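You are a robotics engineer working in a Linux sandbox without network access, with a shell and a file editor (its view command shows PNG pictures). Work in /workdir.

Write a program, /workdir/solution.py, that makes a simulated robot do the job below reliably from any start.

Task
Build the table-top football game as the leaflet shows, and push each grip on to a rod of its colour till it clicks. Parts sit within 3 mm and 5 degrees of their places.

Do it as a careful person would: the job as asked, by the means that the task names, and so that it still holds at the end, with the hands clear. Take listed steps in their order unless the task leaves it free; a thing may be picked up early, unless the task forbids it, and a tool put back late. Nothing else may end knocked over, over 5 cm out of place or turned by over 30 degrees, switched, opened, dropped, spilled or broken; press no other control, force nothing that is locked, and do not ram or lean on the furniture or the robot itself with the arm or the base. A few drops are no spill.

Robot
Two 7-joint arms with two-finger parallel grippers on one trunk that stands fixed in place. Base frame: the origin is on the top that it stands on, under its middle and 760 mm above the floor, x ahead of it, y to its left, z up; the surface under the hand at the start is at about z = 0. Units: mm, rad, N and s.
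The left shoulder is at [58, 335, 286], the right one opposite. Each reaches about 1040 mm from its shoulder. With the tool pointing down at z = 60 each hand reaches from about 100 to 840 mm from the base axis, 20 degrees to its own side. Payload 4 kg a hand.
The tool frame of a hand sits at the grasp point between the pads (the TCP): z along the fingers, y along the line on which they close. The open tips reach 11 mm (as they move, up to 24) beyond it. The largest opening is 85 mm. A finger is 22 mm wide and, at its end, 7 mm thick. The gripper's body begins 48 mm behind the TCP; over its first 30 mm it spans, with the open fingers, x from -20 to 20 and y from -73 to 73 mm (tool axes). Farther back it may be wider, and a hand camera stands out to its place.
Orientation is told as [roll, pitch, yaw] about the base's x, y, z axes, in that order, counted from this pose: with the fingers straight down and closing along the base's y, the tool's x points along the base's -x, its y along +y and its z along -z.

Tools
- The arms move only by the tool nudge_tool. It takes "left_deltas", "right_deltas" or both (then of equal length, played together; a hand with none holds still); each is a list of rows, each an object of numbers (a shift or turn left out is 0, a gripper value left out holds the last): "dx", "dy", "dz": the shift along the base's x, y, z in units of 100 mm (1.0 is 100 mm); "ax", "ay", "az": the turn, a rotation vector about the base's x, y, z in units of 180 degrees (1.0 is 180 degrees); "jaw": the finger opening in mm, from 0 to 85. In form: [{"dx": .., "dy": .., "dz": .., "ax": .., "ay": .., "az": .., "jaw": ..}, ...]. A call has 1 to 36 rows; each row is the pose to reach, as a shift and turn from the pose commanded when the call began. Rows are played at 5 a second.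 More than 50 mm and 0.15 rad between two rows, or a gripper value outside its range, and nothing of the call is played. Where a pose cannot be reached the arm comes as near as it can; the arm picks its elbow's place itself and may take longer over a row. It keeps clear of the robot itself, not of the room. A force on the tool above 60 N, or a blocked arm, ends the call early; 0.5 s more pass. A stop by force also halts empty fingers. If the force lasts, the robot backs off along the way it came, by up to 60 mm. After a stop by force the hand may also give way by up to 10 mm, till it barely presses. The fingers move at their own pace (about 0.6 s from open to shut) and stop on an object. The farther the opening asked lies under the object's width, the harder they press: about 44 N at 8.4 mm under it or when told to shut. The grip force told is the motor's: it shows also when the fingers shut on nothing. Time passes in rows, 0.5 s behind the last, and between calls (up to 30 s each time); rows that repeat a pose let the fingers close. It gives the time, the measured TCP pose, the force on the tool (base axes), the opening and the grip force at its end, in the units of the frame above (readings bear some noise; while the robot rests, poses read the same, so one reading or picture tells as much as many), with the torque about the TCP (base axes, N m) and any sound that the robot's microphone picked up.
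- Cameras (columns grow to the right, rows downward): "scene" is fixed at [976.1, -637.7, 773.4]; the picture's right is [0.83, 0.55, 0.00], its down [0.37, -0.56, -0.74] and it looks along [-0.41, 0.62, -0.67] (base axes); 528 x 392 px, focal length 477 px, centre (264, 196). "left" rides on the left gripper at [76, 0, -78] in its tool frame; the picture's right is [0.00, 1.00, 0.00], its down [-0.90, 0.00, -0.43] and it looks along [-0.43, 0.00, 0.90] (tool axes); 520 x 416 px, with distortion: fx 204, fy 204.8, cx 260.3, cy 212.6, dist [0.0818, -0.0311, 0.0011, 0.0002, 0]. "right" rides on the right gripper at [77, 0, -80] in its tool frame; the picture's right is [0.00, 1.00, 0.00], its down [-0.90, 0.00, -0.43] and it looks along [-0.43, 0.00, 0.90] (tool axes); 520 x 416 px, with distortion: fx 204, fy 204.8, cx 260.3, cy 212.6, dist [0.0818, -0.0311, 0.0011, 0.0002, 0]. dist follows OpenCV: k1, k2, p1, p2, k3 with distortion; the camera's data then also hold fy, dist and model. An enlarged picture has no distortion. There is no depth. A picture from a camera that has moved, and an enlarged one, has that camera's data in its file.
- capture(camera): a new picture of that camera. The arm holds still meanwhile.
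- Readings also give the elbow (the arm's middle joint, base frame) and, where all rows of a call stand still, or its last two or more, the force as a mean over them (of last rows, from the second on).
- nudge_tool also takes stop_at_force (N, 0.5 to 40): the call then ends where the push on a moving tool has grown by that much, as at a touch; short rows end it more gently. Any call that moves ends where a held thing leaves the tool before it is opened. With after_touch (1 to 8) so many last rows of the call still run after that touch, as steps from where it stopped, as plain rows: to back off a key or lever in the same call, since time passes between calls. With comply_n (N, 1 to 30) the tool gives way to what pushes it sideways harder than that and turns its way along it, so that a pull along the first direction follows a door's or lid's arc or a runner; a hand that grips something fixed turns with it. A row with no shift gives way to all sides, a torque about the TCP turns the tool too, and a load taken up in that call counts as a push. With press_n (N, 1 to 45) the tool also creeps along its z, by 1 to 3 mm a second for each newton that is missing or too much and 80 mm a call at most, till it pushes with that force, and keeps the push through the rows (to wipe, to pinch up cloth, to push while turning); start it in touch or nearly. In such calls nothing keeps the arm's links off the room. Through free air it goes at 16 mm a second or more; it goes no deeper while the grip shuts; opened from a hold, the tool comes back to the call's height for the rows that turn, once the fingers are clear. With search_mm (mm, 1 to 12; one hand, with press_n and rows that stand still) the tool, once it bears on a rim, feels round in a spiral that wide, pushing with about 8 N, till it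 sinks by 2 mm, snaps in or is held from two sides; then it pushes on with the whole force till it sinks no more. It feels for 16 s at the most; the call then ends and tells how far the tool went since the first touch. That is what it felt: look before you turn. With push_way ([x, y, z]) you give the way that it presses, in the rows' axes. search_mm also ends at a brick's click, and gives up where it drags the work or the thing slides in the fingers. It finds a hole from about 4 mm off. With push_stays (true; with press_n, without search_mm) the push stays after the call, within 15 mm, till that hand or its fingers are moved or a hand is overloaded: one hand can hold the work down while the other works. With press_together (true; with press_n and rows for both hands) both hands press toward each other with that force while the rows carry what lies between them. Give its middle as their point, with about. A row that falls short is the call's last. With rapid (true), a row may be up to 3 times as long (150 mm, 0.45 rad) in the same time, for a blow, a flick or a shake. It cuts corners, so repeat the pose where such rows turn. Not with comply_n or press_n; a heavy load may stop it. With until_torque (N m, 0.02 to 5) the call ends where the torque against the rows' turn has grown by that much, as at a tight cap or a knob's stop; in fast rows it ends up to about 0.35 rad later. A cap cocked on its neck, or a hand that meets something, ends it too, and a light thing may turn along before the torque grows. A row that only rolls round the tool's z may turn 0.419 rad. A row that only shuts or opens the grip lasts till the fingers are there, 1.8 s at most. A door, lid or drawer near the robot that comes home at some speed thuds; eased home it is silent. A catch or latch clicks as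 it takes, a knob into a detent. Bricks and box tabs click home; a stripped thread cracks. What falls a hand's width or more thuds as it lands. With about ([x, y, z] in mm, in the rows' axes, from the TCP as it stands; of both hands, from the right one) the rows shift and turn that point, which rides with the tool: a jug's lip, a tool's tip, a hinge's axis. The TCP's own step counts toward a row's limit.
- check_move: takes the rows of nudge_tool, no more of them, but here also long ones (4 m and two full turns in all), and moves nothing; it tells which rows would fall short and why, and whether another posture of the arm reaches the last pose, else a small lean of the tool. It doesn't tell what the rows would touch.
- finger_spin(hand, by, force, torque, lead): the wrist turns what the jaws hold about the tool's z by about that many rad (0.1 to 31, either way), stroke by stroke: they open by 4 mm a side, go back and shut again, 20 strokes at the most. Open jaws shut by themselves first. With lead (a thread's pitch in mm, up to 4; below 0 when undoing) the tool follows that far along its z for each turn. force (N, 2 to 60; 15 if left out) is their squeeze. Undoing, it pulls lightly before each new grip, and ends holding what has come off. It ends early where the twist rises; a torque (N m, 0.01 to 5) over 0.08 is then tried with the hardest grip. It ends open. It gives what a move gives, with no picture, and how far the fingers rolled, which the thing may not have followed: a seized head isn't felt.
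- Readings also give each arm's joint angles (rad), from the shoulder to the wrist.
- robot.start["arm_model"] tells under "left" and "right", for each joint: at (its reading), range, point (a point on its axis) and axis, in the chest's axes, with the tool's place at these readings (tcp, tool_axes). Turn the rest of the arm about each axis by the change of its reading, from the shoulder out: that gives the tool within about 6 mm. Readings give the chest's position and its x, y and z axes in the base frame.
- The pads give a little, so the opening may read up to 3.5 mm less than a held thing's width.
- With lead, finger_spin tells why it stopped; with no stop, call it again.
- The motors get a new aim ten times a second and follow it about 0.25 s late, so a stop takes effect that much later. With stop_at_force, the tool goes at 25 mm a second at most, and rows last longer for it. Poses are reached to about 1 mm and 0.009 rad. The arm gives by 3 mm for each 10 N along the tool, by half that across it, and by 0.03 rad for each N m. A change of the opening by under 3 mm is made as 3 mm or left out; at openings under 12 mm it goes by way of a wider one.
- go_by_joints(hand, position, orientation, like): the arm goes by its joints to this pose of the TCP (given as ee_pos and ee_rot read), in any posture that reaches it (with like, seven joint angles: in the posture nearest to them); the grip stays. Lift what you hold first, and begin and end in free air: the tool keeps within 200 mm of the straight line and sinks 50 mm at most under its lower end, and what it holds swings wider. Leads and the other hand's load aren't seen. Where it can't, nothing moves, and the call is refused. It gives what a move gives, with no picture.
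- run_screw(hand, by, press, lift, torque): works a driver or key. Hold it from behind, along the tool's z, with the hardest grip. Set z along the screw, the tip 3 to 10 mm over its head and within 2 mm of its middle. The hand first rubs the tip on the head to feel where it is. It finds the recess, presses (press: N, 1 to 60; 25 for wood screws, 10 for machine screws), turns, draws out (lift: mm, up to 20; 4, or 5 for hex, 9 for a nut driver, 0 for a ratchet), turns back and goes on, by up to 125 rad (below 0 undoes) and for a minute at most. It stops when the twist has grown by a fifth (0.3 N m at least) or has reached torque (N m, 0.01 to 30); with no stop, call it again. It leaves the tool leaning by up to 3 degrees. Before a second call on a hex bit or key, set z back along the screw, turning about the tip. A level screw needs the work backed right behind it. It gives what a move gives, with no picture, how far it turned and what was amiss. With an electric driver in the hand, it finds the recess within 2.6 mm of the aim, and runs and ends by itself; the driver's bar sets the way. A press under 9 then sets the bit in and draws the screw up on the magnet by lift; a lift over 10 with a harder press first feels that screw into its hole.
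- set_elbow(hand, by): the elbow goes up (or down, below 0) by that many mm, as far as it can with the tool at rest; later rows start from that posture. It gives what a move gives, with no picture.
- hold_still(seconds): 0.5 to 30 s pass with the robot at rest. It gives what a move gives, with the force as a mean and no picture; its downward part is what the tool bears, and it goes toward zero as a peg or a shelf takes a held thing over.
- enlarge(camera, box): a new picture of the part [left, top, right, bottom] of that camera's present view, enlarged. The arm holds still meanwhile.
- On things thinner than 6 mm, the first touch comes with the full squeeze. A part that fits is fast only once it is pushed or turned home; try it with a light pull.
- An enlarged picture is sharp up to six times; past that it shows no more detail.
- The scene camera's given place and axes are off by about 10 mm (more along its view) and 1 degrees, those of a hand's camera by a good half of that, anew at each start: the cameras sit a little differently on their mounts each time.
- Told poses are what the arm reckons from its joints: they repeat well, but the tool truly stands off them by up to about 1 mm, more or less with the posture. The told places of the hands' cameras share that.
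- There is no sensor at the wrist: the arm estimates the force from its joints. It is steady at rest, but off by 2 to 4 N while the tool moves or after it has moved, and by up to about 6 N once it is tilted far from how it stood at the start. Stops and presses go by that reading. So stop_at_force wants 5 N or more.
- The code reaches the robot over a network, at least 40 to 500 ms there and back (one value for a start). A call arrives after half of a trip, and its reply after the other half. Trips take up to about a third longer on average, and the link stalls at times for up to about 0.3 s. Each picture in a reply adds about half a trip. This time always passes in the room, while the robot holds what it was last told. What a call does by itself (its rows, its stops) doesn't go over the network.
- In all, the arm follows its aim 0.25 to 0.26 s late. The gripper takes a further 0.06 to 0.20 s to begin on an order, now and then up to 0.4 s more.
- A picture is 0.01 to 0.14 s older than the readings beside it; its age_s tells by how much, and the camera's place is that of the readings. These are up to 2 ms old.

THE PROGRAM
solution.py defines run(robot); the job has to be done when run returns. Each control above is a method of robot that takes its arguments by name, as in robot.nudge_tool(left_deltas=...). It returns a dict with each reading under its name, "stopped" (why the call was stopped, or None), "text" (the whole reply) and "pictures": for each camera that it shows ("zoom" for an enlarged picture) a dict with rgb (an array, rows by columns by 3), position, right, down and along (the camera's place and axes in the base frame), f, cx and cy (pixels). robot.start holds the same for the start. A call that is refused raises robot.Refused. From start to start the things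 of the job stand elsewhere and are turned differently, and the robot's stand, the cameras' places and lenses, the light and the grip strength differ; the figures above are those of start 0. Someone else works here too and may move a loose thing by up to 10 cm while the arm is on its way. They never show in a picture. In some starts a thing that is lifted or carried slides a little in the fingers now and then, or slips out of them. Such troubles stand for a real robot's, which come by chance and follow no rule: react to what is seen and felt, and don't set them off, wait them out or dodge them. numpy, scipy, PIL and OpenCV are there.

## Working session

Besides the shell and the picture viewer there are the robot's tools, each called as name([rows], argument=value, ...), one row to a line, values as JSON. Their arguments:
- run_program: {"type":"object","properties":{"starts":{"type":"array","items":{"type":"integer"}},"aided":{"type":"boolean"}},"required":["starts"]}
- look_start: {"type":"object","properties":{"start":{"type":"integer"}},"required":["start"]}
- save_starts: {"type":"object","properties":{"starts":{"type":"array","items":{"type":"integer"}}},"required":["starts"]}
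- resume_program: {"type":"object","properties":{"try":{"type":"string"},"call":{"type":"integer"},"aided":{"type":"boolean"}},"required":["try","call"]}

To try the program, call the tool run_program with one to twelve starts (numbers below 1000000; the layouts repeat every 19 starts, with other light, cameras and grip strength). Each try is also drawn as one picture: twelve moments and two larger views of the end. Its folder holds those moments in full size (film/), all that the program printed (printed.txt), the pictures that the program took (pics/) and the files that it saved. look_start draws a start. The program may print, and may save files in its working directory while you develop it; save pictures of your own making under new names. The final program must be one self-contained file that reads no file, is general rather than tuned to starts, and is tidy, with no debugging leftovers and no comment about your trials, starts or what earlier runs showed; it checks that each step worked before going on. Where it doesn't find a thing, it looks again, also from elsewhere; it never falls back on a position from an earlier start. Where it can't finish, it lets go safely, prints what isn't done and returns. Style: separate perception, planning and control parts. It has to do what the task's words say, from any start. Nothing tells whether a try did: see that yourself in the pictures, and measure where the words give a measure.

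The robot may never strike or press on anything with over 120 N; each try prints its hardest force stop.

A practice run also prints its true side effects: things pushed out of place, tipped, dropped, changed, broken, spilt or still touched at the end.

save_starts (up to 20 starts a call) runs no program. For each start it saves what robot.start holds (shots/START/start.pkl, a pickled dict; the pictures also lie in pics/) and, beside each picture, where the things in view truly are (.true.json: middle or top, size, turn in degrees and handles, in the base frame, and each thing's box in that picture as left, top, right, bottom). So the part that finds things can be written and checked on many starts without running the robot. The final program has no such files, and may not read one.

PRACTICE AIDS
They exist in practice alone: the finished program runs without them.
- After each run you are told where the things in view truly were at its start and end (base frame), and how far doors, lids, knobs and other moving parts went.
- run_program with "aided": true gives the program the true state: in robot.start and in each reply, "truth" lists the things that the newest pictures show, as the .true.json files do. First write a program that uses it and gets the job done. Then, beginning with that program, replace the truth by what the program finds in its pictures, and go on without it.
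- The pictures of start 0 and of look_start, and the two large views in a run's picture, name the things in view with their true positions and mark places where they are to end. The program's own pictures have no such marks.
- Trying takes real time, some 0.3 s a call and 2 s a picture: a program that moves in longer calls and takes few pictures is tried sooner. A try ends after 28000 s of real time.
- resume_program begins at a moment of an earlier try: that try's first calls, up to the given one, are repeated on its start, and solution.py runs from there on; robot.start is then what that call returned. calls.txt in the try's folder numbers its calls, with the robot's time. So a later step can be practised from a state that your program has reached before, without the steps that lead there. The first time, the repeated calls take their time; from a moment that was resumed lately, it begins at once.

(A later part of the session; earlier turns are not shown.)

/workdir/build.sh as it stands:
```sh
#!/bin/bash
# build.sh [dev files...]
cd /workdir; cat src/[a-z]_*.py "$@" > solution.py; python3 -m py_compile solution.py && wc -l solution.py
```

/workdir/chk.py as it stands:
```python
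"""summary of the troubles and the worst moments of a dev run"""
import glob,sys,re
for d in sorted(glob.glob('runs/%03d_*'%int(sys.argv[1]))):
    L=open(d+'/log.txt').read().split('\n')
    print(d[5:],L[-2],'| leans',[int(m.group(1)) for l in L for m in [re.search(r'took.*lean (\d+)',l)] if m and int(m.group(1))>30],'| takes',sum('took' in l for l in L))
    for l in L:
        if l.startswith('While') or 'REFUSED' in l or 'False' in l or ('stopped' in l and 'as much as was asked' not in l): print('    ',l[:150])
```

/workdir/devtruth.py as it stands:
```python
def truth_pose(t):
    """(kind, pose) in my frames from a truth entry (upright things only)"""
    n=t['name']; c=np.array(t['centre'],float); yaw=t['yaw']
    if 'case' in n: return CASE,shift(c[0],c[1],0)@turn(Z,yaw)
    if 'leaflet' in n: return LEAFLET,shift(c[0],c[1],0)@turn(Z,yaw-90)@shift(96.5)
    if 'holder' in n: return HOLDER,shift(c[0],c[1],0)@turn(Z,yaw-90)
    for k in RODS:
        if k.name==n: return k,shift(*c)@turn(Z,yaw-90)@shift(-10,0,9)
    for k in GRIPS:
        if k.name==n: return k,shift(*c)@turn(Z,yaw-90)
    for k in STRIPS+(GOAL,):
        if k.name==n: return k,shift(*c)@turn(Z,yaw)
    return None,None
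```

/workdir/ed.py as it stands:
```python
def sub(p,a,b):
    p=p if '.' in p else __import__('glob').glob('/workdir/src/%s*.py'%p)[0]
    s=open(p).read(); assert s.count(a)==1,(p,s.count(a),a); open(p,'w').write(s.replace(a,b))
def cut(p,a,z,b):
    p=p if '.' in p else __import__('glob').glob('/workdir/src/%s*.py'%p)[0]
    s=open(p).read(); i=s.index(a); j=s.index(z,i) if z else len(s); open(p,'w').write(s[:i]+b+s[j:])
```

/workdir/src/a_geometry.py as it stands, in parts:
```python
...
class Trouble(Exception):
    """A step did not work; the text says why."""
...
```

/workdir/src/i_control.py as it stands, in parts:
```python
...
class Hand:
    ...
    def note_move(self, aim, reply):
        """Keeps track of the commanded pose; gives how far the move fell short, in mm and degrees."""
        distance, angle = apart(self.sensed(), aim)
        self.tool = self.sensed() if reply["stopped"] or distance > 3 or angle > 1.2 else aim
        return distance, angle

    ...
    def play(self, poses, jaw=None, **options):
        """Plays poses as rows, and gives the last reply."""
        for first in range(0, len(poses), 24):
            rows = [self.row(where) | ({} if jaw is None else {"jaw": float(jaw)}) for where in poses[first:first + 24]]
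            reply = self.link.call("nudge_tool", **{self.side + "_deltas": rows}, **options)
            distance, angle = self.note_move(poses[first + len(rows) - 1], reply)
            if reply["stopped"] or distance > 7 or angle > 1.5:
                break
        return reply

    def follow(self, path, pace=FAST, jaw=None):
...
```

```bash
cd /workdir && cat src/f_arm.py src/g_grasps.py src/h_tchooser.py
```

```text
# ======================================================================================
# Planning
# ======================================================================================

class Arm:
    """The kinematics of one arm. All methods take many postures or poses at once."""

    MARGINS = np.array([0.2, 0.2, 0.2, 0.1, 0.25, 0.12, 0.2])  # kept to the joints' ends
    LEAST_BEND = {3: 0.45, 5: 0.25}  # elbow and wrist are not stretched further than this
    LENGTH = 790.0  # from the shoulder to the wrist, at the most
    TRUNK = 95.0  # how far the middle of each link keeps from the trunk's axis
    SWIVELS = (-0.3, 0.3, -0.9, 0.9)  # readings of the third joint, the best first

    def __init__(self, model, start):
        chest = pose(np.array(start["chest axes"]).T, start["chest position"])
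        self.known = np.array(model["at"])
        self.low, self.high = np.array(model["range"]).T + [self.MARGINS, -self.MARGINS]
        for joint, bend in self.LEAST_BEND.items():
            self.low[joint] = bend
        self.points = apply(chest, model["point"])
        self.axes = unit(np.array(model["axis"]) @ chest[:3, :3].T)
        self.tool = chest @ pose(np.array(model["tool_axes"]).T, model["tcp"])
        self.wrist = apply(inverse(self.tool), self.points[5])
        self.shoulder = self.points[1]

    def forward(self, postures):
        """The joints' points and axes, and the tool's pose."""
        rotation, offset = np.tile(np.eye(3), (len(postures), 1, 1)), 0.0
        points, axes = [], []
        for point, axis, angles in zip(self.points, self.axes, (postures - self.known).T):
            points.append(rotation @ point + offset)
            axes.append(rotation @ axis)
            rotation = rotation @ Rotation.from_rotvec(np.outer(angles, axis)).as_matrix()
            offset = points[-1] - rotation @ point
        frames = np.tile(np.eye(4), (len(postures), 1, 1))
        frames[:, :3, :3], frames[:, :3, 3] = rotation, offset
        return np.stack(points, 1), np.stack(axes, 1), frames @ self.tool

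    def solve(self, tools, swivels):
        """Postures with the elbow up that reach the poses, and which of them are fit for use."""
        wrists = tools[:, :3, :3] @ self.wrist + tools[:, :3, 3]
        postures = np.tile([0, 0.6, 0, 1.4, 0, 0, 0.0], (len(tools), 1))
        postures[:, 2] = swivels
        points, axes, _ = self.forward(postures)
        postures[:, 0] = self._angle(points[:, 5] - self.shoulder, wrists - self.shoulder, axes[:, 0])
        for _ in range(10):
            points, axes, _ = self.forward(postures)
            miss = wrists - points[:, 5]
            rates = np.cross(axes, points[:, 5:6] - points)[:, [0, 1, 3]]
            normal = rates @ rates.transpose(0, 2, 1) + 50 * np.eye(3)
            step = np.linalg.solve(normal, rates @ miss[..., None])[..., 0]
            postures[:, [0, 1, 3]] += step / np.maximum(1, np.abs(step).max(1, keepdims=True) / 0.5)
        last_axis = tools[:, :3, :3] @ (self.tool[:3, :3].T @ self.axes[6])
        axes = self.forward(postures)[1]
        hinge = unit(np.cross(axes[:, 6], last_axis))
        postures[:, 4] = self._angle(axes[:, 5], hinge, axes[:, 4])
        postures[:, 5] = self._angle(axes[:, 6], last_axis, hinge)
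        postures[:, 6] = self._angle(self.forward(postures)[2][:, :3, 0], tools[:, :3, 0], last_axis)
        off_trunk = np.linalg.norm(self.spheres(postures)[0][..., :2], axis=2).min(1) > self.TRUNK
        return postures, (np.linalg.norm(miss, axis=1) < 1) & (self.slack(postures) > 0) & off_trunk

    def slack(self, postures):
        """How far the nearest joint is from the end of its working range."""
        return np.minimum(postures - self.low, self.high - postures).min(-1)

    def spheres(self, postures):
        """Centres and radii of spheres that cover the links up to the gripper."""
        points = self.forward(postures)[0]
        links = [(1, 3, 9, 50), (3, 5, 8, 44), (5, 6, 5, 40)]
        centres = np.concatenate([np.linspace(points[:, a], points[:, b], count, axis=1) for a, b, count, _ in links], 1)
        return centres, np.concatenate([np.full(count, radius) for _, _, count, radius in links])

    @staticmethod
    def _angle(start, end, axis):
        """The turn about an axis that takes one direction to another."""
        start, end = (v - axis * (v * axis).sum(1, keepdims=True) for v in (start, end))
        return np.arctan2((np.cross(start, end) * axis).sum(1), (start * end).sum(1))


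# ---- Grasps and seats ------------------------------------------------------------------

Grasp = namedtuple("Grasp", "tool width opening cost")  # the tool's pose in the thing's axes
LEANS = (0, -12, 12, -24, 24, -35, 35, -45, -55)  # about the fingers' closing line; above 0 lowers the camera
ROLLS = (0, -12, 12, -24, 24, -36, 36, -48, 48)  # about a rod
SPARES = {14: 0.0, 9: 0.3, 6: 0.6, 3: 3.0}  # how much wider than a thing the fingers may come to it, and at what cost


def pinches(spot, facing, lowest, width, cost=0.0, leans=LEANS):
    """Grasps from above about a spot, with the camera facing that way and no fingertip below lowest."""
    grasps = []
    for lean in leans:
        sine, cosine = np.sin(np.radians(lean)), np.cos(np.radians(lean))
        inset = (spot[2] - lowest - FINGER_HALF * abs(sine)) / cosine
        aside = np.sign(lean) * np.clip(6 - inset, 0, 6)  # a shallow hold is at the tip's lower corner
        tool = shift(*spot) @ turn(Z, facing + 180) @ turn(Y, -lean) @ TOOL_DOWN @ shift(-aside, 0, inset - tip_reach(width))
        grasps.append(Grasp(tool, width, width + max(SPARES), cost))
    return grasps


def goal_grasps():
    """By the sides behind the ribs, or else from front to back across the roof."""
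    grasps, ribs = [], Box.spanning((-17, 3.5), (-40, 40), (-21, 22))
    for facing in (0, 180):
        for lean in LEANS[:7]:
            sides = (pinches((x, 0, 11), facing, -4, 55, leans=[lean]) for x in np.arange(9, 24.0))
            grasps += next((side for side in sides if ribs.distance(apply(side[0].tool, hand_spheres(57)[0])).min() > 0), [])
        grasps += pinches((0, 0, 17), facing + 90, 3.5, 33.8, cost=0.8)
    return grasps


def strip_grasps(kind):
    """Across the width, best so near an end that the camera sees its hole."""
    places = ((60, 0), (20, 0.3), (100, 0.5), (-50, 0.8)) if kind is RAIL else ((0, 0), (35, 0.3), (-35, 1.2))
    return [grasp for end, facing in ((1, 0), (-1, 180)) for x, cost in places for grasp in pinches((end * x, 0, 0), facing, -4, 16, cost)]


def rod_grasps(kind):
    """By the chest of a man near the middle."""
    men = [x for x in kind.men if abs(x) < 30]
    return [grasp for x in men for facing in (0, 180) for grasp in pinches((x, 0, 4), facing, -9, 12, abs(x - 5) / 100)]


def grip_grasps():
    """Across the grip, with the camera on the side of its hole."""
    return [grasp for x, cost in ((3, 0), (11, 0.3), (-4, 0.3)) for grasp in pinches((x, 0, 0), 180, -6, 16, cost)]


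def shifting_grasps(kind):
    """Grasps that serve to set a thing down elsewhere."""
    if kind not in GRIPS:
        return (ALL_ROUND if kind in RODS else GRASPS)[kind]
    across = [pinches((x, 0, 0), facing, -6, 16, abs(x) / 50) for x in (0, -14, 14) for facing in (0, 180)]
    return sum(across + [pinches((0, 0, 0), facing, -6, 2 * GRIP_HALF, 0.3) for facing in (90, -90)], [])


def tail_grasps():
    """On the short end of a rod that lies in the case."""
    grasps = [grasp for x, facing in itertools.product((2, -2), (180, 0))
              for grasp in pinches((ROD_TAIL + x, 0, 0), facing, -12, 6, (2 - x) / 10 + 0.1 * (facing == 0))]
    return [grasp._replace(tool=turn(X, roll) @ grasp.tool) for grasp in grasps for roll in ROLLS]


def all_round_grasps(kind):
    """Grasps from all sides, for a thing in any attitude."""
    def about(frame, width, leans, depths, cost=0.0):
        """Across a frame's y axis, with the fingertips so far beyond its origin."""
        return [Grasp(frame @ turn(Y, lean) @ turn(Z, facing) @ TOOL_DOWN @ shift(z=depth - tip_reach(width)), width, width + max(SPARES),
                      cost + (max(depths) - depth) / 12) for lean in leans for facing in (0, 180) for depth in depths]

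    if kind is GOAL:
        fans = [about(shift(-8, 0, z), 64, range(0, 360, 15), (8, 2), abs(z) / 30) for z in (-9, 0, 9)]
        fans += [about(shift(0, 19 * side, 12) @ turn(Z, 90), 33.8, np.arange(0, 121, 15) * side, (9,), 0.4) for side in (-1, 1)]
        fans += [about(shift(8, 19 * side, 0) @ turn(X, 90), 41, 90 + np.arange(-15, 121, 15) * side, (9,), 0.6) for side in (-1, 1)]
    elif kind in STRIPS:
        fans = [about(shift(x) @ turn(X, roll + half), width, (0, -20, 20), depths, abs(x) / 150) for half in (0, 180)
                for roll, width, depths in ((0, 16, (4, 0.5)), (90, 12, (4, -4))) for x in np.linspace(-0.4, 0.4, 7) * kind.size[0]]
    elif kind in RODS:
        places = list(np.convolve(kind.men, (0.5, 0.5), "valid")) + [ROD_TAIL + 4, -78, 78, ROD_TIP - 25, ROD_TIP - 4]
        fans = [about(shift(x) @ turn(X, roll), 6, (0, -15, 15), (8, 4), abs(x) / 80) for x in places for roll in range(0, 360, 15)]
    else:
        fans = [about(shift(x) @ turn(X, roll), 16, range(-90, 91, 18), (5,), abs(x) / 40) for x in (0, -13, 13) for roll in range(0, 360, 30)]
        fans += [about(turn(X, roll) @ shift(13 * end, 0, 6), 16, (72 * end, 90 * end), (5,), 0.5) for end in (-1, 1) for roll in range(0, 360, 15)]
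        fans += [about(turn(Z, 90) @ shift(x), 2 * GRIP_HALF, range(-60, 61, 15), (5, 1), 0.3 + abs(x) / 20) for x in (0, -7, 7)]
    return [grasp for grasp in sum(fans, [])
            if min(box.distance(apply(grasp.tool, hand_spheres(round(grasp.width + 3))[0])).min() for box in kind.boxes) > 0]


def rests(kind):
    """The attitudes in which a thing may be left on the table, in groups from the best to the worst."""
    def rolled(*rolls):
        return [turn(X, roll) for roll in rolls]

    def on_top(attitude):
        return moved(attitude, -min(apply(attitude, solid.points)[:, 2].min() for solid in kind.solids) * Z)

    if kind in STRIPS:  # one that is held by its broad faces is stood on an edge, so tilted that it tips on to one of them
        groups = [rolled(0, 180), rolled(45, -45, 135, -135), rolled(90, -90)]
    elif kind is GOAL:
        groups = [rolled(0), [turn(Y, 90), turn(Y, -90)], rolled(180, 90, -90)]
    elif kind in RODS:
        groups = [rolled(94, -94), rolled(60, -60, 30, -30, 0)]
    else:  # a grip that is held from one end is stood on the other, so tilted that it tips over
        groups = [[turn(Y, tip) @ spun for tip in tips for spun in rolled(*range(0, 360, 30))] for tips in ([0], (25, -25), (50, -50))]
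    return [[on_top(attitude) for attitude in group] for group in groups]


ALL_ROUND, RESTS = {kind: all_round_grasps(kind) for kind in PARTS}, {kind: rests(kind) for kind in PARTS}
GRASPS = {GOAL: goal_grasps(), **{kind: strip_grasps(kind) for kind in STRIPS},
          **{kind: rod_grasps(kind) for kind in RODS}, **{kind: grip_grasps() for kind in GRIPS}}
TAIL_GRASPS = tail_grasps()

Seat = namedtuple("Seat", "kind pose depth")  # in the case's axes; depth is how far the part goes down into it
SEATS = (
    Seat(GOAL, turn(Z, 180) @ shift(152.95, 0, FLOOR_Z + 20.5), WALL_Z - FLOOR_Z),
    Seat(GOAL, shift(152.95, 0, FLOOR_Z + 20.5), WALL_Z - FLOOR_Z),
    Seat(RED_DEFENCE, shift(-90, 0, ROD_Z) @ turn(Z, -90), 8),
    Seat(RED_ATTACK, shift(30, 0, ROD_Z) @ turn(Z, -90), 8),
    Seat(BLUE_ATTACK, shift(-30, 0, ROD_Z) @ turn(Z, 90), 8),
    Seat(BLUE_DEFENCE, shift(90, 0, ROD_Z) @ turn(Z, 90), 8),
    Seat(RAIL, shift(0, -PIN_Y, WALL_Z + 6), PIN_Z - WALL_Z),
    Seat(RAIL, shift(0, PIN_Y, WALL_Z + 6), PIN_Z - WALL_Z),
    Seat(BLUE_BAR, shift(PIN_X, 0, WALL_Z + 18) @ turn(Z, 90), PIN_Z - WALL_Z - 12),
    Seat(RED_BAR, shift(-PIN_X, 0, WALL_Z + 18) @ turn(Z, 90), PIN_Z - WALL_Z - 12),
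)
GRIP_ON_ROD = shift(ROD_TIP + GRIP_HALF - GRIP_DEPTH)
RUN_UP = GRIP_DEPTH + 9  # how far from its place on the rod a grip is lined up


def seat_of(kind):
    return next(seat for seat in SEATS if seat.kind is kind)


def is_seated(kind, local):
    """Whether a pose in the case's axes is that of a seat; a rod may have slid and rolled in its notches."""
    ends = corners((-0.5, 0.5), (-0.5, 0.5), [0]) * kind.size * (1, kind is GOAL, 0)
    limits = (15 if kind in RODS else 3, 3, 3)
    return any(np.all(np.abs(apply(inverse(place) @ local, ends) - ends) < limits) and (kind in RODS or local[2, 2] > 0.99)
               for seat in SEATS if seat.kind is kind for place in equal_poses(kind, seat.pose))


def equal_poses(kind, where):
    """The poses in which a thing of this kind looks and fits the same."""
    if kind in STRIPS:
        return [where, where @ turn(Z, 180)]
    return [where @ turn(X, roll) for roll in ROLLS] if kind in GRIPS else [where]


# ---- Hands, grasps and places ----------------------------------------------------------

Carry = namedtuple("Carry", "cost side thing grasp goal brace", defaults=[None])  # brace: the other hand's grasp


class Chooser:
    """Chooses which hand takes which thing, how, and where to."""

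    AWKWARD = 2.8  # the cost from which on it pays to set a thing down elsewhere first

    def __init__(self, planner):
        self.planner, self.table = planner, planner.table
        self.failures = []  # the carries that have ended in trouble

    def stations_at(self, side, kind, places, grasps, run_up=None):
        """For each place and grasp: the tool in the grasp, backed off and on its way in, with the postures and the cost."""
        tools, lift = (np.asarray(places)[:, None] @ [grasp.tool for grasp in grasps]).reshape(-1, 4, 4), hover_height(kind) * Z
        offsets = [lift] if run_up is None else [run_up, run_up + lift]
        tools = np.stack([tools, tools @ STAND_OFF] + [moved(tools, offset) for offset in offsets], 1)
        postures, costs = self.planner.reach(side, tools)
        return [value.reshape(len(places), len(grasps), *value.shape[1:]) for value in (tools, postures, costs)]

    def mistrust(self, side, kind, grasp):
        """The added cost of a grasp, if those like it have failed more than once."""
        differences = [apart(grasp.tool, carry.grasp.tool) for carry in self.failures if carry.side == side and carry.thing.kind is kind]
        return 1.5 * max(sum(np.exp(-(distance / 30) ** 2 - (angle / 45) ** 2) for distance, angle in differences) - 1, 0)

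    def holds(self, side, thing, grasps):
        """The grasps by which a hand can take a thing where it lies, each with its cost and the arm's postures."""
        (tools,), (postures,), (costs,) = self.stations_at(side, thing.kind, [thing.pose], grasps)
        covered = thing.base is None and self.planner.is_covered(thing)
        for index in np.flatnonzero(np.isfinite(costs)):
            grasp, options = grasps[index], []
            for spare, risk in SPARES.items():
                room = self.planner.room_at(side, tools[index], postures[index], round(grasp.width + spare), [thing])
                if room > TIGHT:
                    options.append((risk + 0.8 * max(0.5 - room, 0), spare))
                if not TIGHT - 5 < room < 0.5:
                    break
            if options:
                cost, spare = min(options)
                cost += grasp.cost + 0.6 * costs[index] + self.AWKWARD * covered + self.mistrust(side, thing.kind, grasp)
                yield grasp._replace(opening=grasp.width + spare, cost=cost), postures[index]

    def hold_on(self, thing):
        """The hand and the grasp by which it is easiest to take hold of a thing."""
        holds = [(side, grasp) for side in SIDES for grasp, _ in self.holds(side, thing, GRASPS[thing.kind])]
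        if not holds:
            raise Trouble(f"no hand can get at the {thing.kind.name}")
        return min(holds, key=lambda hold: hold[1].cost)

    def carries(self, things, goals, grasps, run_up=None, least_room=0.0):
        """Ways to take one of some things and set it into one of some poses, the easiest first."""
        options = []
        for thing, side in itertools.product(things, SIDES):
            holds = list(self.holds(side, thing, grasps))
            if holds:
                usable, starts = zip(*holds)
                tools, postures, costs = self.stations_at(side, thing.kind, goals, usable, run_up)
                costs += [grasp.cost for grasp in usable] + 0.15 * np.abs(postures[:, :, 0] - np.array(starts)[:, 0]).max(-1)
                options += [(Carry(costs[n, g], side, thing, usable[g], goals[n]), tools[n, g], postures[n, g])
                            for n, g in np.argwhere(np.isfinite(costs))]
        for carry, tools, postures in sorted(options, key=lambda option: option[0].cost):
            if self.planner.room_at(carry.side, tools, postures, round(carry.grasp.width + RELEASE), [carry.thing]) > least_room:
                yield carry

    def braced(self, carries, rod):
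        """Those carries of a grip during which the other hand can hold the rod's short end."""
        holds = {}
        for carry in itertools.islice(carries, 200):
            side = opposite(carry.side)
            if side not in holds:
                holds[side] = sorted(self.holds(side, rod, TAIL_GRASPS), key=lambda hold: hold[0].cost)
            if holds[side]:
                grasps, postures = zip(*holds[side])
                tools, postures, home = rod.pose @ [grasp.tool for grasp in grasps], np.array(postures), carry.goal @ carry.grasp.tool
                pushers = [self.planner.station(carry.side, moved(home, back * rod.pose[:3, 0])) for back in (0, RUN_UP)]
                room = np.minimum(self.planner.gaps_to_other(side, tools, postures[:, 0], pushers[0]),
                                  self.planner.gaps_to_other(side, tools @ STAND_OFF, postures[:, 1], pushers[1]))
                costs = [grasp.cost for grasp in grasps] + np.maximum(30 - room, 0) / 30 + np.where(room > 5, 0, np.inf)
                if np.isfinite(costs.min()):
                    yield carry._replace(cost=carry.cost + costs.min(), brace=grasps[costs.argmin()])

    def has_route(self, carry, rod=None):
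        """Whether there is a clear way for a carry, and for the hand that holds the rod meanwhile."""
        planner, (side, thing, grasp), other = self.planner, carry[1:4], opposite(carry.side)
        ends = [planner.station(side, moved(where @ grasp.tool, (0, 0, hover_height(thing.kind)))) for where in (thing.pose, carry.goal)]
        if not planner.route(side, *ends, round(grasp.width), Load(thing, inverse(grasp.tool), grasp.width), planner.rest(other)):
            return False
        return rod is None or planner.route(other, planner.rest(other), planner.station(other, rod.pose @ carry.brace.tool @ STAND_OFF),
                                            FULLY_OPEN, other=planner.station(side, moved(carry.goal @ grasp.tool, RUN_UP * rod.pose[:3, 0])))

    def with_route(self, carries, rod=None):
        """The first of some carries for which there is a clear way; None if there is none."""
        return next((carry for carry in itertools.islice(carries, 8) if self.has_route(carry, rod)), None)

    def fitting(self, things, goal, rod=None):
        """The best carry that fits one of some things; a grip goes on to a rod. None if there is none."""
        kind = things[0].kind
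        if kind in RODS and things[0].is_astray():  # held by its shaft; once it is let go, its men swing down
            return self.with_route(self.carries(things, [goal @ turn(X, roll) for roll in range(-120, 121, 15)], ALL_ROUND[kind]))
        carries = self.carries(things, equal_poses(kind, goal), GRASPS[kind], rod and RUN_UP * rod.pose[:3, 0])
        if rod is not None:
            carries = sorted(itertools.islice(self.braced(carries, rod), 30), key=lambda carry: carry.cost)
        return self.with_route(carries, rod)

    def relay(self, things, is_good):
        """A carry that sets one of some things down at a free place that a test finds good; None if there is none."""
        for thing in things:
            for spot in itertools.islice(self.free_places(thing), 24):
                places = [spot @ attitude for attitude in RESTS[thing.kind][0][:1 + (thing.kind in RODS)]]
                carry = self.with_route(self.carries([thing], places, shifting_grasps(thing.kind)))
                stand_in = Thing(thing.kind, carry.goal if carry else spot)
                with self.table.supposing(self.table.besides(thing) + [stand_in]):
                    if carry and is_good(stand_in):
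                        return carry
        return None

    def layings(self, thing, attitudes):
        """Carries with a clear way that lay a thing on the table in one of some attitudes, each in another pose."""
        places, done = [spot @ attitude for spot in itertools.islice(self.free_places(thing), 16) for attitude in attitudes], []
        carries = itertools.islice(self.carries([thing], places, ALL_ROUND[thing.kind], least_room=TIGHT), 300)
        for carry in itertools.islice((carry for carry in carries if not any(carry.goal is place for place in done)), 16):
            if self.has_route(carry):
                done.append(carry.goal)
                yield carry

    def righting(self, thing):
        """A carry that lays a thing on the table in as good an attitude as one move allows; a goal so that the next can better that."""
        groups, makeshift = RESTS[thing.kind], None
        for rank, attitudes in enumerate(groups):
            for carry in self.layings(thing, attitudes):
                stand_in, makeshift = Thing(thing.kind, carry.goal), makeshift or carry
                with self.table.supposing(self.table.besides(thing) + [stand_in]):
                    if rank == 0 or thing.kind is not GOAL or any(self.layings(stand_in, groups[rank - 1])):
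                        return carry
        if makeshift is None:
            raise Trouble(f"no hand can get the {thing.kind.name} from where it lies")
        return makeshift

    def towards(self, things, goal, rod=None):
        """The next carry that brings one of some things to a goal: straight there, or to a handier place first."""
        if not things:
            raise Trouble("the part is not to be found")

        def is_handier(thing):
            onward = self.fitting([thing], goal, rod)
            return onward and (direct is None or onward.cost < direct.cost - 0.8)

        direct = self.fitting(things, goal, rod)
        if direct and (direct.cost < self.AWKWARD or direct.thing.kind in RODS):
            return direct
        return self.relay(things, is_handier) or direct or self.righting(things[0])

    def stays_in_reach(self, thing):
        """Whether a hand will get at a thing when its turn has come."""
        fixtures = [other for other in self.table.things if other.kind in (CASE, LEAFLET, HOLDER)]
        with self.table.supposing(fixtures + self.fitted_before(thing.kind)):
            holds = itertools.chain(*(self.holds(side, thing, shifting_grasps(thing.kind)) for side in SIDES))
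            return any(grasp.cost < self.AWKWARD for grasp, _ in holds)

    def fitted_before(self, kind):
        """The parts that may be in the case by the time that one of this kind is due."""
        seats = itertools.takewhile(lambda seat: seat.kind is not kind, SEATS)
        parts = [Thing(seat.kind, self.table.case.pose @ seat.pose) for seat in seats]
        return parts + [Thing(kind, part.pose @ GRIP_ON_ROD) for part in parts if kind in GRIPS and part.kind in RODS]

    def free_places(self, thing):
        """Frames on the table top that have room for a thing, the handiest first."""
        kind, case = thing.kind, self.table.case
        spots = level_grid(*WORKSPACE, 0, 25.0).reshape(-1, 3)
        spots = spots[(beyond(self.table.outline, spots[:, :2]) < 0) & (np.linalg.norm(spots, axis=1) > 220)]
        tools = np.array([[shift(*spot[:2], 20) @ turn(Z, 180) @ TOOL_DOWN] for spot in spots])
        effort = sum(np.minimum(self.planner.reach(side, tools)[1], 1.5) for side in SIDES)
        effort += np.linalg.norm(spots - thing.pose[:3, 3], axis=1) / 600
        places = np.array([shift(*spot) @ turn(Z, heading(case.pose[:3, 0]) + angle) for spot in spots for angle in range(0, 360, 90)])
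        hull = kind.hull.placed(RESTS[kind][0][0])
        rims = spread(places, hull.edge_points(25))
        others = self.table.besides(thing) + self.fitted_before(RED_GRIP) + self.planner.stands
        room = np.min([other.kind.hull.placed(other.pose).distance(rims).min(1) for other in others], 0)
        on_top = beyond(self.table.outline, rims[..., :2]).max(1) < 15
        ahead, aside, _ = apply(inverse(self.table.loose(LEAFLET)[0].pose), places[:, :3, 3]).T
        hidden, tried = (ahead < 0) & (np.abs(aside) < 260), []  # places behind the leaflet only make up for a shortage
        for index in cheapest(effort.repeat(4) - np.minimum(room, 70) / 50 + 10 * hidden + np.where((room > 25) & on_top, 0, np.inf)):
            if all(max(apart(places[index], other)) > 60 for other in tried) and not (hidden[index] and len(tried) >= 8):
                tried.append(places[index])
                yield places[index]
```

```bash
cd /workdir && export OMP_NUM_THREADS=1 && cat > /tmp/e.py <<'EOF'
from ed import *
sub('i_control', '''            distance, angle = self.note_move(poses[first + len(rows) - 1], reply)
''', '''            distance, angle = self.note_move(poses[first + len(rows) - 1], reply)
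            if "left the tool" in (reply["stopped"] or ""):
                self.load = None
                raise Trouble(f"the part has slipped out of the {self.side} hand")
''')
EOF
PYTHONPATH=. python3 /tmp/e.py && grep -n "left the tool" src/i_control.py && cp -r src bak/src_m && ./build.sh devtruth.py dev_rec.py
```

```text
71:            if "left the tool" in (reply["stopped"] or ""):
2575 solution.py
```

run_program(starts=[79,117,98,107,110,118], aided=true)

```text
start 79: the program ran to its end; ended at 1154 s after 480 calls; force stops 0; side effects: none; picture: runs/036_start79/film.png
truly, at the start (base frame, mm): football game case middle [475.0, -25.0, 41.0], turned 90.0 degrees; red defence rod middle [504.0, -353.0, 34.0], turned 96.0 degrees; blue attack rod middle [475.0, -266.0, 34.0], turned -84.0 degrees; red attack rod middle [508.0, -398.0, 34.0], turned 96.0 degrees; blue defence rod middle [479.0, -310.0, 34.0], turned -84.0 degrees; goal middle [348.0, 327.0, 21.0], turned 87.0 degrees; side rail middle [503.0, 186.0, 6.0], turned -178.0 degrees; red end bar middle [547.0, 320.0, 6.0], turned 176.0 degrees; goal middle [338.0, 405.0, 21.0], turned 86.0 degrees; side rail middle [389.0, 270.0, 6.0], turned -178.0 degrees; blue end bar middle [565.0, 399.0, 6.0], turned -174.0 degrees; red grip middle [596.0, -77.0, 8.0], turned 60.0 degrees; blue grip middle [324.0, -133.0, 8.0], turned -69.0 degrees; red grip middle [645.0, -239.0, 8.0], turned 54.0 degrees; blue grip middle [327.0, -170.0, 8.0], turned -90.0 degrees; rod holder middle [492.0, -332.0, 23.0], turned 96.0 degrees
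truly, at the end (base frame, mm): football game case middle [475.0, -25.0, 41.0], turned 90.0 degrees; red defence rod middle [485.0, -115.0, 40.0], turned 90.0 degrees; blue attack rod middle [465.0, -55.0, 40.0], turned -90.0 degrees; red attack rod middle [486.0, 5.0, 40.0], turned 90.0 degrees; blue defence rod middle [465.0, 65.0, 40.0], turned -90.0 degrees; goal middle [476.0, 128.0, 33.0], turned 90.0 degrees; side rail middle [395.0, -24.0, 60.0], turned 90.0 degrees; red end bar middle [475.0, -168.0, 72.0], turned -180.0 degrees; goal middle [475.0, -178.0, 33.0], turned -90.0 degrees; side rail middle [556.0, -25.0, 60.0], turned 90.0 degrees; blue end bar middle [475.0, 118.0, 72.0], turned 180.0 degrees; red grip middle [603.0, 6.0, 49.0], turned 90.0 degrees; blue grip middle [348.0, 65.0, 49.0], turned -90.0 degrees; red grip middle [602.0, -116.0, 49.0], turned 90.0 degrees; blue grip middle [348.0, -55.0, 49.0], turned -90.0 degrees
  lower False [-0.2  -0.99 39.57] [-0.5  0.4 -0.9]
The game is built.
calls 480 cpu 155

start 117: the program ran to its end; ended at 912 s after 476 calls; force stops 0; side effects: none; picture: runs/036_start117/film.png
truly, at the start (base frame, mm): football game case middle [475.0, -25.0, 41.0], turned 90.0 degrees; red defence rod middle [504.0, -353.0, 34.0], turned 96.0 degrees; blue attack rod middle [475.0, -266.0, 34.0], turned -84.0 degrees; red attack rod middle [508.0, -398.0, 34.0], turned 96.0 degrees; blue defence rod middle [479.0, -310.0, 34.0], turned -84.0 degrees; goal middle [348.0, 327.0, 21.0], turned 87.0 degrees; side rail middle [503.0, 186.0, 6.0], turned -178.0 degrees; red end bar middle [547.0, 320.0, 6.0], turned 176.0 degrees; goal middle [338.0, 405.0, 21.0], turned 86.0 degrees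; side rail middle [389.0, 270.0, 6.0], turned -178.0 degrees; blue end bar middle [565.0, 399.0, 6.0], turned -174.0 degrees; red grip middle [596.0, -77.0, 8.0], turned 60.0 degrees; blue grip middle [324.0, -133.0, 8.0], turned -69.0 degrees; red grip middle [645.0, -239.0, 8.0], turned 54.0 degrees; blue grip middle [327.0, -170.0, 8.0], turned -90.0 degrees; rod holder middle [492.0, -332.0, 23.0], turned 96.0 degrees
truly, at the end (base frame, mm): football game case middle [475.0, -25.0, 41.0], turned 90.0 degrees; red defence rod middle [485.0, -115.0, 40.0], turned 90.0 degrees; blue attack rod middle [465.0, -55.0, 40.0], turned -90.0 degrees; red attack rod middle [485.0, 5.0, 40.0], turned 90.0 degrees; blue defence rod middle [465.0, 65.0, 40.0], turned -90.0 degrees; goal middle [476.0, 128.0, 33.0], turned 90.0 degrees; side rail middle [395.0, -24.0, 60.0], turned 90.0 degrees; red end bar middle [475.0, -168.0, 72.0], turned 180.0 degrees; goal middle [475.0, -178.0, 33.0], turned -90.0 degrees; side rail middle [555.0, -25.0, 60.0], turned 90.0 degrees; blue end bar middle [476.0, 118.0, 72.0], turned 180.0 degrees; red grip middle [602.0, 4.0, 49.0], turned 90.0 degrees; blue grip middle [348.0, 66.0, 49.0], turned -90.0 degrees; red grip middle [602.0, -115.0, 49.0], turned 90.0 degrees; blue grip middle [348.0, -54.0, 49.0], turned -90.0 degrees
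  lower False [ 0.08 -0.01 19.61] [ 2.1 -1.5  2.8]
The game is built.
calls 476 cpu 154

start 98: the program ran to its end; ended at 978 s after 475 calls; force stops 0; side effects: none; picture: runs/036_start98/film.png
truly, at the start (base frame, mm): football game case middle [475.0, -25.0, 41.0], turned 90.0 degrees; red defence rod middle [504.0, -353.0, 34.0], turned 96.0 degrees; blue attack rod middle [475.0, -266.0, 34.0], turned -84.0 degrees; red attack rod middle [508.0, -398.0, 34.0], turned 96.0 degrees; blue defence rod middle [479.0, -310.0, 34.0], turned -84.0 degrees; goal middle [348.0, 327.0, 21.0], turned 87.0 degrees; side rail middle [503.0, 186.0, 6.0], turned -178.0 degrees; red end bar middle [547.0, 320.0, 6.0], turned 176.0 degrees; goal middle [338.0, 405.0, 21.0], turned 86.0 degrees; side rail middle [389.0, 270.0, 6.0], turned -178.0 degrees; blue end bar middle [565.0, 399.0, 6.0], turned -174.0 degrees; red grip middle [596.0, -77.0, 8.0], turned 60.0 degrees; blue grip middle [324.0, -133.0, 8.0], turned -69.0 degrees; red grip middle [645.0, -239.0, 8.0], turned 54.0 degrees; blue grip middle [327.0, -170.0, 8.0], turned -90.0 degrees; rod holder middle [492.0, -332.0, 23.0], turned 96.0 degrees
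truly, at the end (base frame, mm): football game case middle [475.0, -24.0, 41.0], turned 90.0 degrees; red defence rod middle [485.0, -115.0, 40.0], turned 90.0 degrees; blue attack rod middle [466.0, -55.0, 40.0], turned -90.0 degrees; red attack rod middle [486.0, 5.0, 40.0], turned 90.0 degrees; blue defence rod middle [465.0, 66.0, 40.0], turned -90.0 degrees; goal middle [476.0, 128.0, 33.0], turned 90.0 degrees; side rail middle [396.0, -25.0, 60.0], turned 90.0 degrees; red end bar middle [475.0, -167.0, 72.0], turned 180.0 degrees; goal middle [475.0, -178.0, 33.0], turned -90.0 degrees; side rail middle [555.0, -25.0, 60.0], turned 90.0 degrees; blue end bar middle [475.0, 119.0, 72.0], turned -180.0 degrees; red grip middle [603.0, 5.0, 49.0], turned 90.0 degrees; blue grip middle [348.0, 66.0, 49.0], turned -90.0 degrees; red grip middle [602.0, -115.0, 49.0], turned 90.0 degrees; blue grip middle [349.0, -55.0, 49.0], turned -90.0 degrees
  lower False [ 0.47 -0.27 39.72] [ 0.5  1.3 -4.1]
The game is built.
calls 475 cpu 160

start 107: the program ran to its end; ended at 993 s after 481 calls; force stops 0; side effects: none; picture: runs/036_start107/film.png
truly, at the start (base frame, mm): football game case middle [495.0, -318.0, 41.0], turned 45.0 degrees; red defence rod middle [258.0, -590.0, 34.0], turned 35.0 degrees; blue attack rod middle [320.0, -522.0, 34.0], turned -145.0 degrees; red attack rod middle [222.0, -616.0, 34.0], turned 35.0 degrees; blue defence rod middle [284.0, -548.0, 34.0], turned -145.0 degrees; goal middle [596.0, 67.0, 21.0], turned 47.0 degrees; side rail middle [644.0, -177.0, 6.0], turned 133.0 degrees; red end bar middle [796.0, -136.0, 6.0], turned 130.0 degrees; goal middle [717.0, 60.0, 21.0], turned 35.0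 degrees; side rail middle [628.0, -51.0, 6.0], turned 132.0 degrees; blue end bar middle [842.0, -65.0, 6.0], turned 141.0 degrees; red grip middle [524.0, -469.0, 8.0], turned 32.0 degrees; blue grip middle [278.0, -362.0, 8.0], turned -133.0 degrees; red grip middle [478.0, -511.0, 8.0], turned 52.0 degrees; blue grip middle [330.0, -290.0, 8.0], turned -165.0 degrees; football game leaflet middle [307.0, -91.0, 133.0], turned 47.0 degrees
truly, at the end (base frame, mm): football game case middle [495.0, -319.0, 41.0], turned 45.0 degrees; red defence rod middle [439.0, -391.0, 40.0], turned 45.0 degrees; blue attack rod middle [466.0, -333.0, 40.0], turned -135.0 degrees; red attack rod middle [523.0, -304.0, 40.0], turned 45.0 degrees; blue defence rod middle [551.0, -248.0, 40.0], turned -135.0 degrees; goal middle [387.0, -427.0, 33.0], turned -135.0 degrees; side rail middle [439.0, -262.0, 60.0], turned 45.0 degrees; red end bar middle [394.0, -421.0, 72.0], turned -45.0 degrees; goal middle [603.0, -211.0, 33.0], turned 45.0 degrees; side rail middle [552.0, -375.0, 60.0], turned 45.0 degrees; blue end bar middle [596.0, -218.0, 72.0], turned 135.0 degrees; red grip middle [606.0, -387.0, 49.0], turned 45.0 degrees; blue grip middle [384.0, -250.0, 49.0], turned -135.0 degrees; red grip middle [522.0, -473.0, 49.0], turned 45.0 degrees; blue grip middle [468.0, -165.0, 49.0], turned -135.0 degrees; rod holder middle [271.0, -569.0, 23.0], turned 35.0 degrees
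The game is built.
calls 481 cpu 146

start 110: the program ran to its end; ended at 908 s after 468 calls; force stops 0; side effects: none; picture: runs/036_start110/film.png
truly, at the start (base frame, mm): football game case middle [495.0, -389.0, 41.0], turned 45.0 degrees; red defence rod middle [176.0, -573.0, 34.0], turned 31.0 degrees; blue attack rod middle [243.0, -509.0, 34.0], turned -149.0 degrees; red attack rod middle [137.0, -596.0, 34.0], turned 31.0 degrees; blue defence rod middle [204.0, -533.0, 34.0], turned -149.0 degrees; goal middle [669.0, -117.0, 21.0], turned 42.0 degrees; side rail middle [666.0, -212.0, 6.0], turned 127.0 degrees; red end bar middle [796.0, -233.0, 6.0], turned 128.0 degrees; goal middle [738.0, -84.0, 21.0], turned 50.0 degrees; side rail middle [628.0, -457.0, 6.0], turned -145.0 degrees; blue end bar middle [858.0, -166.0, 6.0], turned 134.0 degrees; red grip middle [500.0, -599.0, 8.0], turned 33.0 degrees; blue grip middle [331.0, -364.0, 8.0], turned -133.0 degrees; red grip middle [425.0, -663.0, 8.0], turned 47.0 degrees; blue grip middle [308.0, -403.0, 8.0], turned -141.0 degrees; football game leaflet middle [300.0, -163.0, 133.0], turned 45.0 degrees
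truly, at the end (base frame, mm): football game case middle [494.0, -390.0, 41.0], turned 45.0 degrees; red defence rod middle [437.0, -460.0, 40.0], turned 45.0 degrees; blue attack rod middle [466.0, -404.0, 40.0], turned -135.0 degrees; red attack rod middle [523.0, -376.0, 40.0], turned 45.0 degrees; blue defence rod middle [551.0, -319.0, 40.0], turned -135.0 degrees; goal middle [386.0, -498.0, 33.0], turned -135.0 degrees; side rail middle [550.0, -446.0, 60.0], turned 45.0 degrees; red end bar middle [393.0, -491.0, 72.0], turned -45.0 degrees; goal middle [603.0, -282.0, 33.0], turned 45.0 degrees; side rail middle [438.0, -333.0, 60.0], turned -135.0 degrees; blue end bar middle [595.0, -288.0, 72.0], turned 135.0 degrees; red grip middle [606.0, -459.0, 49.0], turned 45.0 degrees; blue grip middle [468.0, -236.0, 49.0], turned -135.0 degrees; red grip middle [520.0, -543.0, 49.0], turned 45.0 degrees; blue grip middle [383.0, -320.0, 49.0], turned -135.0 degrees; rod holder middle [189.0, -553.0, 23.0], turned 31.0 degrees
  lower False [ 0.25  0.09 19.98] [0.7 1.5 0.3]
The game is built.
calls 468 cpu 132

start 118: the program ran to its end; ended at 1198 s after 544 calls; force stops 0; side effects: none; picture: runs/036_start118/film.png
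truly, at the start (base frame, mm): football game case middle [495.0, -389.0, 41.0], turned 45.0 degrees; red defence rod middle [186.0, -572.0, 34.0], turned 51.0 degrees; blue attack rod middle [228.0, -489.0, 34.0], turned -129.0 degrees; red attack rod middle [158.0, -607.0, 34.0], turned 51.0 degrees; blue defence rod middle [199.0, -524.0, 34.0], turned -129.0 degrees; goal middle [584.0, -3.0, 21.0], turned 45.0 degrees; side rail middle [693.0, -258.0, 6.0], turned 132.0 degrees; red end bar middle [776.0, -200.0, 6.0], turned 126.0 degrees; goal middle [652.0, 30.0, 21.0], turned 52.0 degrees; side rail middle [689.0, -195.0, 6.0], turned 135.0 degrees; blue end bar middle [828.0, -152.0, 6.0], turned 140.0 degrees; red grip middle [597.0, -528.0, 8.0], turned 37.0 degrees; blue grip middle [270.0, -436.0, 8.0], turned -135.0 degrees; red grip middle [535.0, -572.0, 8.0], turned 25.0 degrees; blue grip middle [396.0, -311.0, 8.0], turned -102.0 degrees; rod holder middle [193.0, -548.0, 23.0], turned 51.0 degrees
truly, at the end (base frame, mm): football game case middle [496.0, -389.0, 41.0], turned 45.0 degrees; red defence rod middle [439.0, -460.0, 40.0], turned 45.0 degrees; blue attack rod middle [466.0, -402.0, 40.0], turned -135.0 degrees; red attack rod middle [524.0, -374.0, 40.0], turned 45.0 degrees; blue defence rod middle [552.0, -318.0, 40.0], turned -135.0 degrees; goal middle [387.0, -496.0, 33.0], turned -135.0 degrees; side rail middle [552.0, -445.0, 60.0], turned 45.0 degrees; red end bar middle [395.0, -490.0, 72.0], turned 135.0 degrees; goal middle [604.0, -281.0, 33.0], turned 45.0 degrees; side rail middle [440.0, -332.0, 60.0], turned 45.0 degrees; blue end bar middle [597.0, -287.0, 72.0], turned 135.0 degrees; red grip middle [606.0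, -457.0, 49.0], turned 45.0 degrees; blue grip middle [384.0, -320.0, 49.0], turned -135.0 degrees; red grip middle [522.0, -542.0, 49.0], turned 45.0 degrees; blue grip middle [470.0, -236.0, 49.0], turned -135.0 degrees; rod holder middle [193.0, -547.0, 23.0], turned 51.0 degrees
The game is built.
calls 544 cpu 158
```

```bash
cd /workdir && python3 chk.py 36
```

```text
036_start107 calls 481 cpu 146 | leans [35] | takes 17
036_start110 calls 468 cpu 132 | leans [45] | takes 16
       lower False [ 0.25  0.09 19.98] [0.7 1.5 0.3]
036_start117 calls 476 cpu 154 | leans [] | takes 15
       lower False [ 0.08 -0.01 19.61] [ 2.1 -1.5  2.8]
036_start118 calls 544 cpu 158 | leans [35, 35] | takes 19
036_start79 calls 480 cpu 155 | leans [] | takes 15
       lower False [-0.2  -0.99 39.57] [-0.5  0.4 -0.9]
036_start98 calls 475 cpu 160 | leans [] | takes 15
       lower False [ 0.47 -0.27 39.72] [ 0.5  1.3 -4.1]
```

```bash
cd /workdir && for s in 79 98 110 117; do echo "--- $s"; grep -n -B9 -A7 "lower False" runs/036_start$s/log.txt | cut -c1-170; done
```

```text
--- 79
76-  188 best_from    side rail        s0.75 v1.00 d[-1.3  1.   0.1  0.  -0.   0.1] err(1.9 -0.3 -0.1|0.3)
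77-  188 best_from    side rail        s0.75 v1.00 d[-1.3  1.   0.1  0.  -0.   0.1] err(1.9 -0.3 -0.1|0.3)
78-  took right cost 0.2 lean 0 open +14 width 16.0 to [555. -24.  60.]
79-  193 check_case   case             s0.98 v0.70 d[ 0.5 -0.1 -0.6 -0.1  0.1  0. ] err(1.1 0.0 -0.4|0.0)
80-  195 check_load   side rail        s0.74 v0.46 d[-0.2 -0.3  0.2  0.  -0.1 -0.2] err(1.2 1.2 0.4|-0.1)
81-  198 check_load   side rail        s0.85 v0.46 d[-0.4 -0.7 -1.  -0.1 -0.9 -0.3] err(0.9 1.2 -3.6|0.3 tilt 2)
82-  200 check_load   side rail        s0.71 v0.46 d[ 0.3 -1.  -1.  -0.2 -0.8 -0.6] err(0.0 1.4 -5.4|-0.1 tilt 4)
83-   [201 nudge_tool] stopped in row 4 (right hand): the force on the tool changed by as much as was asked; the commanded pose now lies on the row's line, as far along a
84-  202 check_load   side rail        s0.68 v0.43 d[-0.  -0.5  5.6 -0.2 -4.9 -0.3] err(0.3 0.9 -0.5|0.2 tilt 5)
85:  lower False [-0.2  -0.99 39.57] [-0.5  0.4 -0.9]
86-  206 check_case   case             s0.98 v0.72 d[-0.1  0.6  0.1 -0.   0.  -0. ] err(0.9 0.6 -0.4|0.0)
87-  208 check_load   side rail        s0.75 v0.43 d[-0.4  0.1  0.   0.  -0.3  0.1] err(0.7 0.9 -1.3|0.3 tilt 1)
88-  211 check_load   side rail        s0.82 v0.42 d[-0.4 -0.1 -0.   0.  -0.4 -0.1] err(0.8 1.3 -1.4|-0.1 tilt 1)
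89-  213 check_load   side rail        s0.84 v0.42 d[-0.3 -0.1  0.1  0.  -0.2 -0.1] err(0.7 1.3 -1.1|-0.0 tilt 1)
90-  lower True [0.38 0.1  0.4 ] [-0.6 -2.6  3.6]
91-  218 sits         side rail        s0.85 v0.88 d[-0.1  1.   0.  -0.  -0.  -0. ] err(1.3 0.7 -0.2|-0.0)
92-== fitting the side rail call 218 t 551
--- 98
85-== fitting the side rail call 203 t 438
86-  210 best_from    side rail        s0.67 v1.00 d[-0.9 -0.1 -0.4  0.  -0.   0.1] err(-0.4 -1.4 -0.6|0.3)
87-  210 best_from    side rail        s0.65 v1.00 d[-0.9 -0.1 -0.4  0.  -0.   0.1] err(-0.4 -1.4 -0.6|0.3)
88-  took left cost 0.2 lean 0 open +14 width 15.9 to [394. -24.  60.]
89-  215 check_case   case             s0.97 v0.72 d[-1.1 -1.6  0.5 -0.   0.  -0.1] err(0.4 -0.6 0.3|0.0)
90-  217 check_load   side rail        s0.74 v0.55 d[-0.  -0.4 -1.   0.  -1.1  0.1] err(1.5 -0.3 -1.6|-0.0)
91-   [219 nudge_tool] stopped in row 4 (left hand): the force on the tool changed by as much as was asked; the commanded pose now lies on the row's line, as far along as
92-  220 check_load   side rail        s0.69 v0.54 d[-0.1 -0.3 -0.   0.  -0.5  0.1] err(0.9 0.4 0.6|-0.1)
93-  221 check_load   side rail        s0.73 v0.55 d[-0.1 -0.3  0.1  0.  -0.7  0.1] err(1.0 0.5 -0.1|-0.1)
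94:  lower False [ 0.47 -0.27 39.72] [ 0.5  1.3 -4.1]
95-  225 check_case   case             s0.98 v0.74 d[ 0.2 -0.2  0.2 -0.   0.  -0. ] err(0.6 -0.8 0.5|-0.0)
96-  227 check_load   side rail        s0.73 v0.54 d[-0.  -0.3 -0.3  0.  -0.6  0. ] err(1.8 -0.1 -0.7|-0.3)
97-  230 check_load   side rail        s0.71 v0.54 d[-0.1 -0.4 -0.2  0.  -0.8  0.1] err(0.7 0.2 0.2|-0.0)
98-  232 check_load   side rail        s0.74 v0.54 d[-0.  -0.3 -0.1  0.  -0.3  0.1] err(0.5 0.4 -0.2|-0.0)
99-  lower True [ 0.18  0.13 -0.17] [-0.2  0.1 -0.9]
100-  237 sits         side rail        s0.78 v0.89 d[ 1.6  0.4 -0.1  0.  -0.   0. ] err(-0.8 0.0 0.3|0.0)
101-== fitting the blue end bar call 237 t 500
--- 110
37-  lower True [-0.47 -0.47 -0.95] [-0.6  1.8  0.5]
38-  120 check_rod    red defence rod  s0.72 v0.89 d[ 0.4 -0.8 -0.1 -0.2 -0.   0.1] err(-0.0 -2.2 0.4|0.1)
39-== fitting the red attack rod call 121 t 287
40-  124 best_from    red attack rod   s0.76 v0.96 d[ 0.6  0.9 -0.2 -0.   0.   0. ] err(-0.1 -1.8 -0.2|-0.1)
41-  124 best_from    red attack rod   s0.76 v0.96 d[ 0.6  0.9 -0.2 -0.   0.   0. ] err(-0.1 -1.8 -0.2|-0.1)
42-  took right cost 0.6 lean 0 open +14 width 11.8 to [ 514. -369.   49.]
43-  129 check_case   case             s0.98 v0.77 d[-0.1 -0.1 -0.1 -0.1  0.  -0. ] err(-2.0 0.5 0.2|-0.0)
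44-  130 check_load   red attack rod   s0.77 v0.55 d[-0.1 -0.6  0.   0.1  0.2 -0. ] err(-0.2 -1.6 -0.2|-0.1)
45-   [132 nudge_tool] stopped in row 5 (right hand): the force on the tool changed by as much as was asked; the commanded pose now lies on the row's line, as far along a
46:  lower False [ 0.25  0.09 19.98] [0.7 1.5 0.3]
47-  135 check_case   case             s0.98 v0.76 d[ 0.1 -0.3 -0.1 -0.1  0.   0. ] err(-1.9 0.2 0.2|0.0)
48-  136 check_load   red attack rod   s0.77 v0.57 d[ 0.  -0.6 -3.5  0.1  0.4  0.1] err(-0.3 -2.2 -0.3|0.0)
49-  lower True [-0.56 -0.06 -0.56] [-0.2  2.8  1.5]
50-  142 check_rod    red attack rod   s0.75 v0.90 d[-0.2 -0.5 -0.1  0.5  0.  -0.1] err(-0.4 -2.0 0.1|-0.1)
51-== fitting the blue attack rod call 143 t 324
52-  145 best_from    blue attack rod  s0.74 v0.95 d[ 0.9  0.1  0.   0.  -0.   0.1] err(0.3 1.0 -0.1|-0.1)
53-  145 best_from    blue attack rod  s0.75 v0.95 d[ 0.9  0.1  0.   0.  -0.   0.1] err(0.3 1.0 -0.1|-0.1)
--- 117
43-  124 check_load   red defence rod  s0.67 v0.73 d[-0.6 -0.3 -3.3 -0.1 -4.1  0. ] err(1.1 0.3 -1.0|0.3 tilt 85)
44-  lower True [ 0.04  0.06 -0.75] [1.9 0.4 2.5]
45-  130 check_rod    red defence rod  s0.65 v0.88 d[ 0.4 -0.1 -0.1 -0.5 -0.   0. ] err(2.3 -0.6 0.9|0.0)
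46-== fitting the red attack rod call 131 t 305
47-  133 best_from    red attack rod   s0.73 v0.96 d[ 0.7  0.7  0.1 -0.   0.   0.1] err(1.9 -0.6 0.0|-0.2)
48-  133 best_from    red attack rod   s0.73 v0.96 d[ 0.7  0.7  0.1 -0.   0.   0.1] err(1.9 -0.6 -0.0|-0.2)
49-  took right cost 0.2 lean 0 open +14 width 12.0 to [477.   5.  50.]
50-  138 check_case   case             s0.98 v0.80 d[-0.2  0.4 -0.7 -0.1  0.1 -0. ] err(0.3 -1.5 0.2|-0.0)
51-  139 check_load   red attack rod   s0.76 v0.69 d[-0.1 -0.2 -0.4 -0.   0.   0. ] err(0.7 0.1 -0.4|0.2 tilt 89)
52:  lower False [ 0.08 -0.01 19.61] [ 2.1 -1.5  2.8]
53-  145 check_case   case             s0.98 v0.80 d[-0.4 -0.4 -0.2 -0.   0.   0. ] err(-0.1 -1.9 0.1|-0.0)
54-  146 check_load   red attack rod   s0.74 v0.71 d[ 0.  -0.2 -3.9  0.1  0.3 -0.1] err(1.3 -0.3 0.2|0.1)
55-  lower True [-0.05 -0.38 -0.29] [ 0.2 -1.6  6.2]
56-  152 check_rod    red attack rod   s0.69 v0.90 d[ 0.1 -0.3  0.   0.5  0.   0.1] err(1.9 -0.4 0.0|0.0)
57-== fitting the blue attack rod call 153 t 340
58-  155 best_from    blue attack rod  s0.75 v0.95 d[-0.4 -0.5 -0.1 -0.   0.  -0. ] err(-1.5 0.1 -0.1|-0.3)
59-  155 best_from    blue attack rod  s0.75 v0.95 d[-0.5 -0.5 -0.1 -0.   0.  -0. ] err(-1.6 0.1 -0.1|-0.3)
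```

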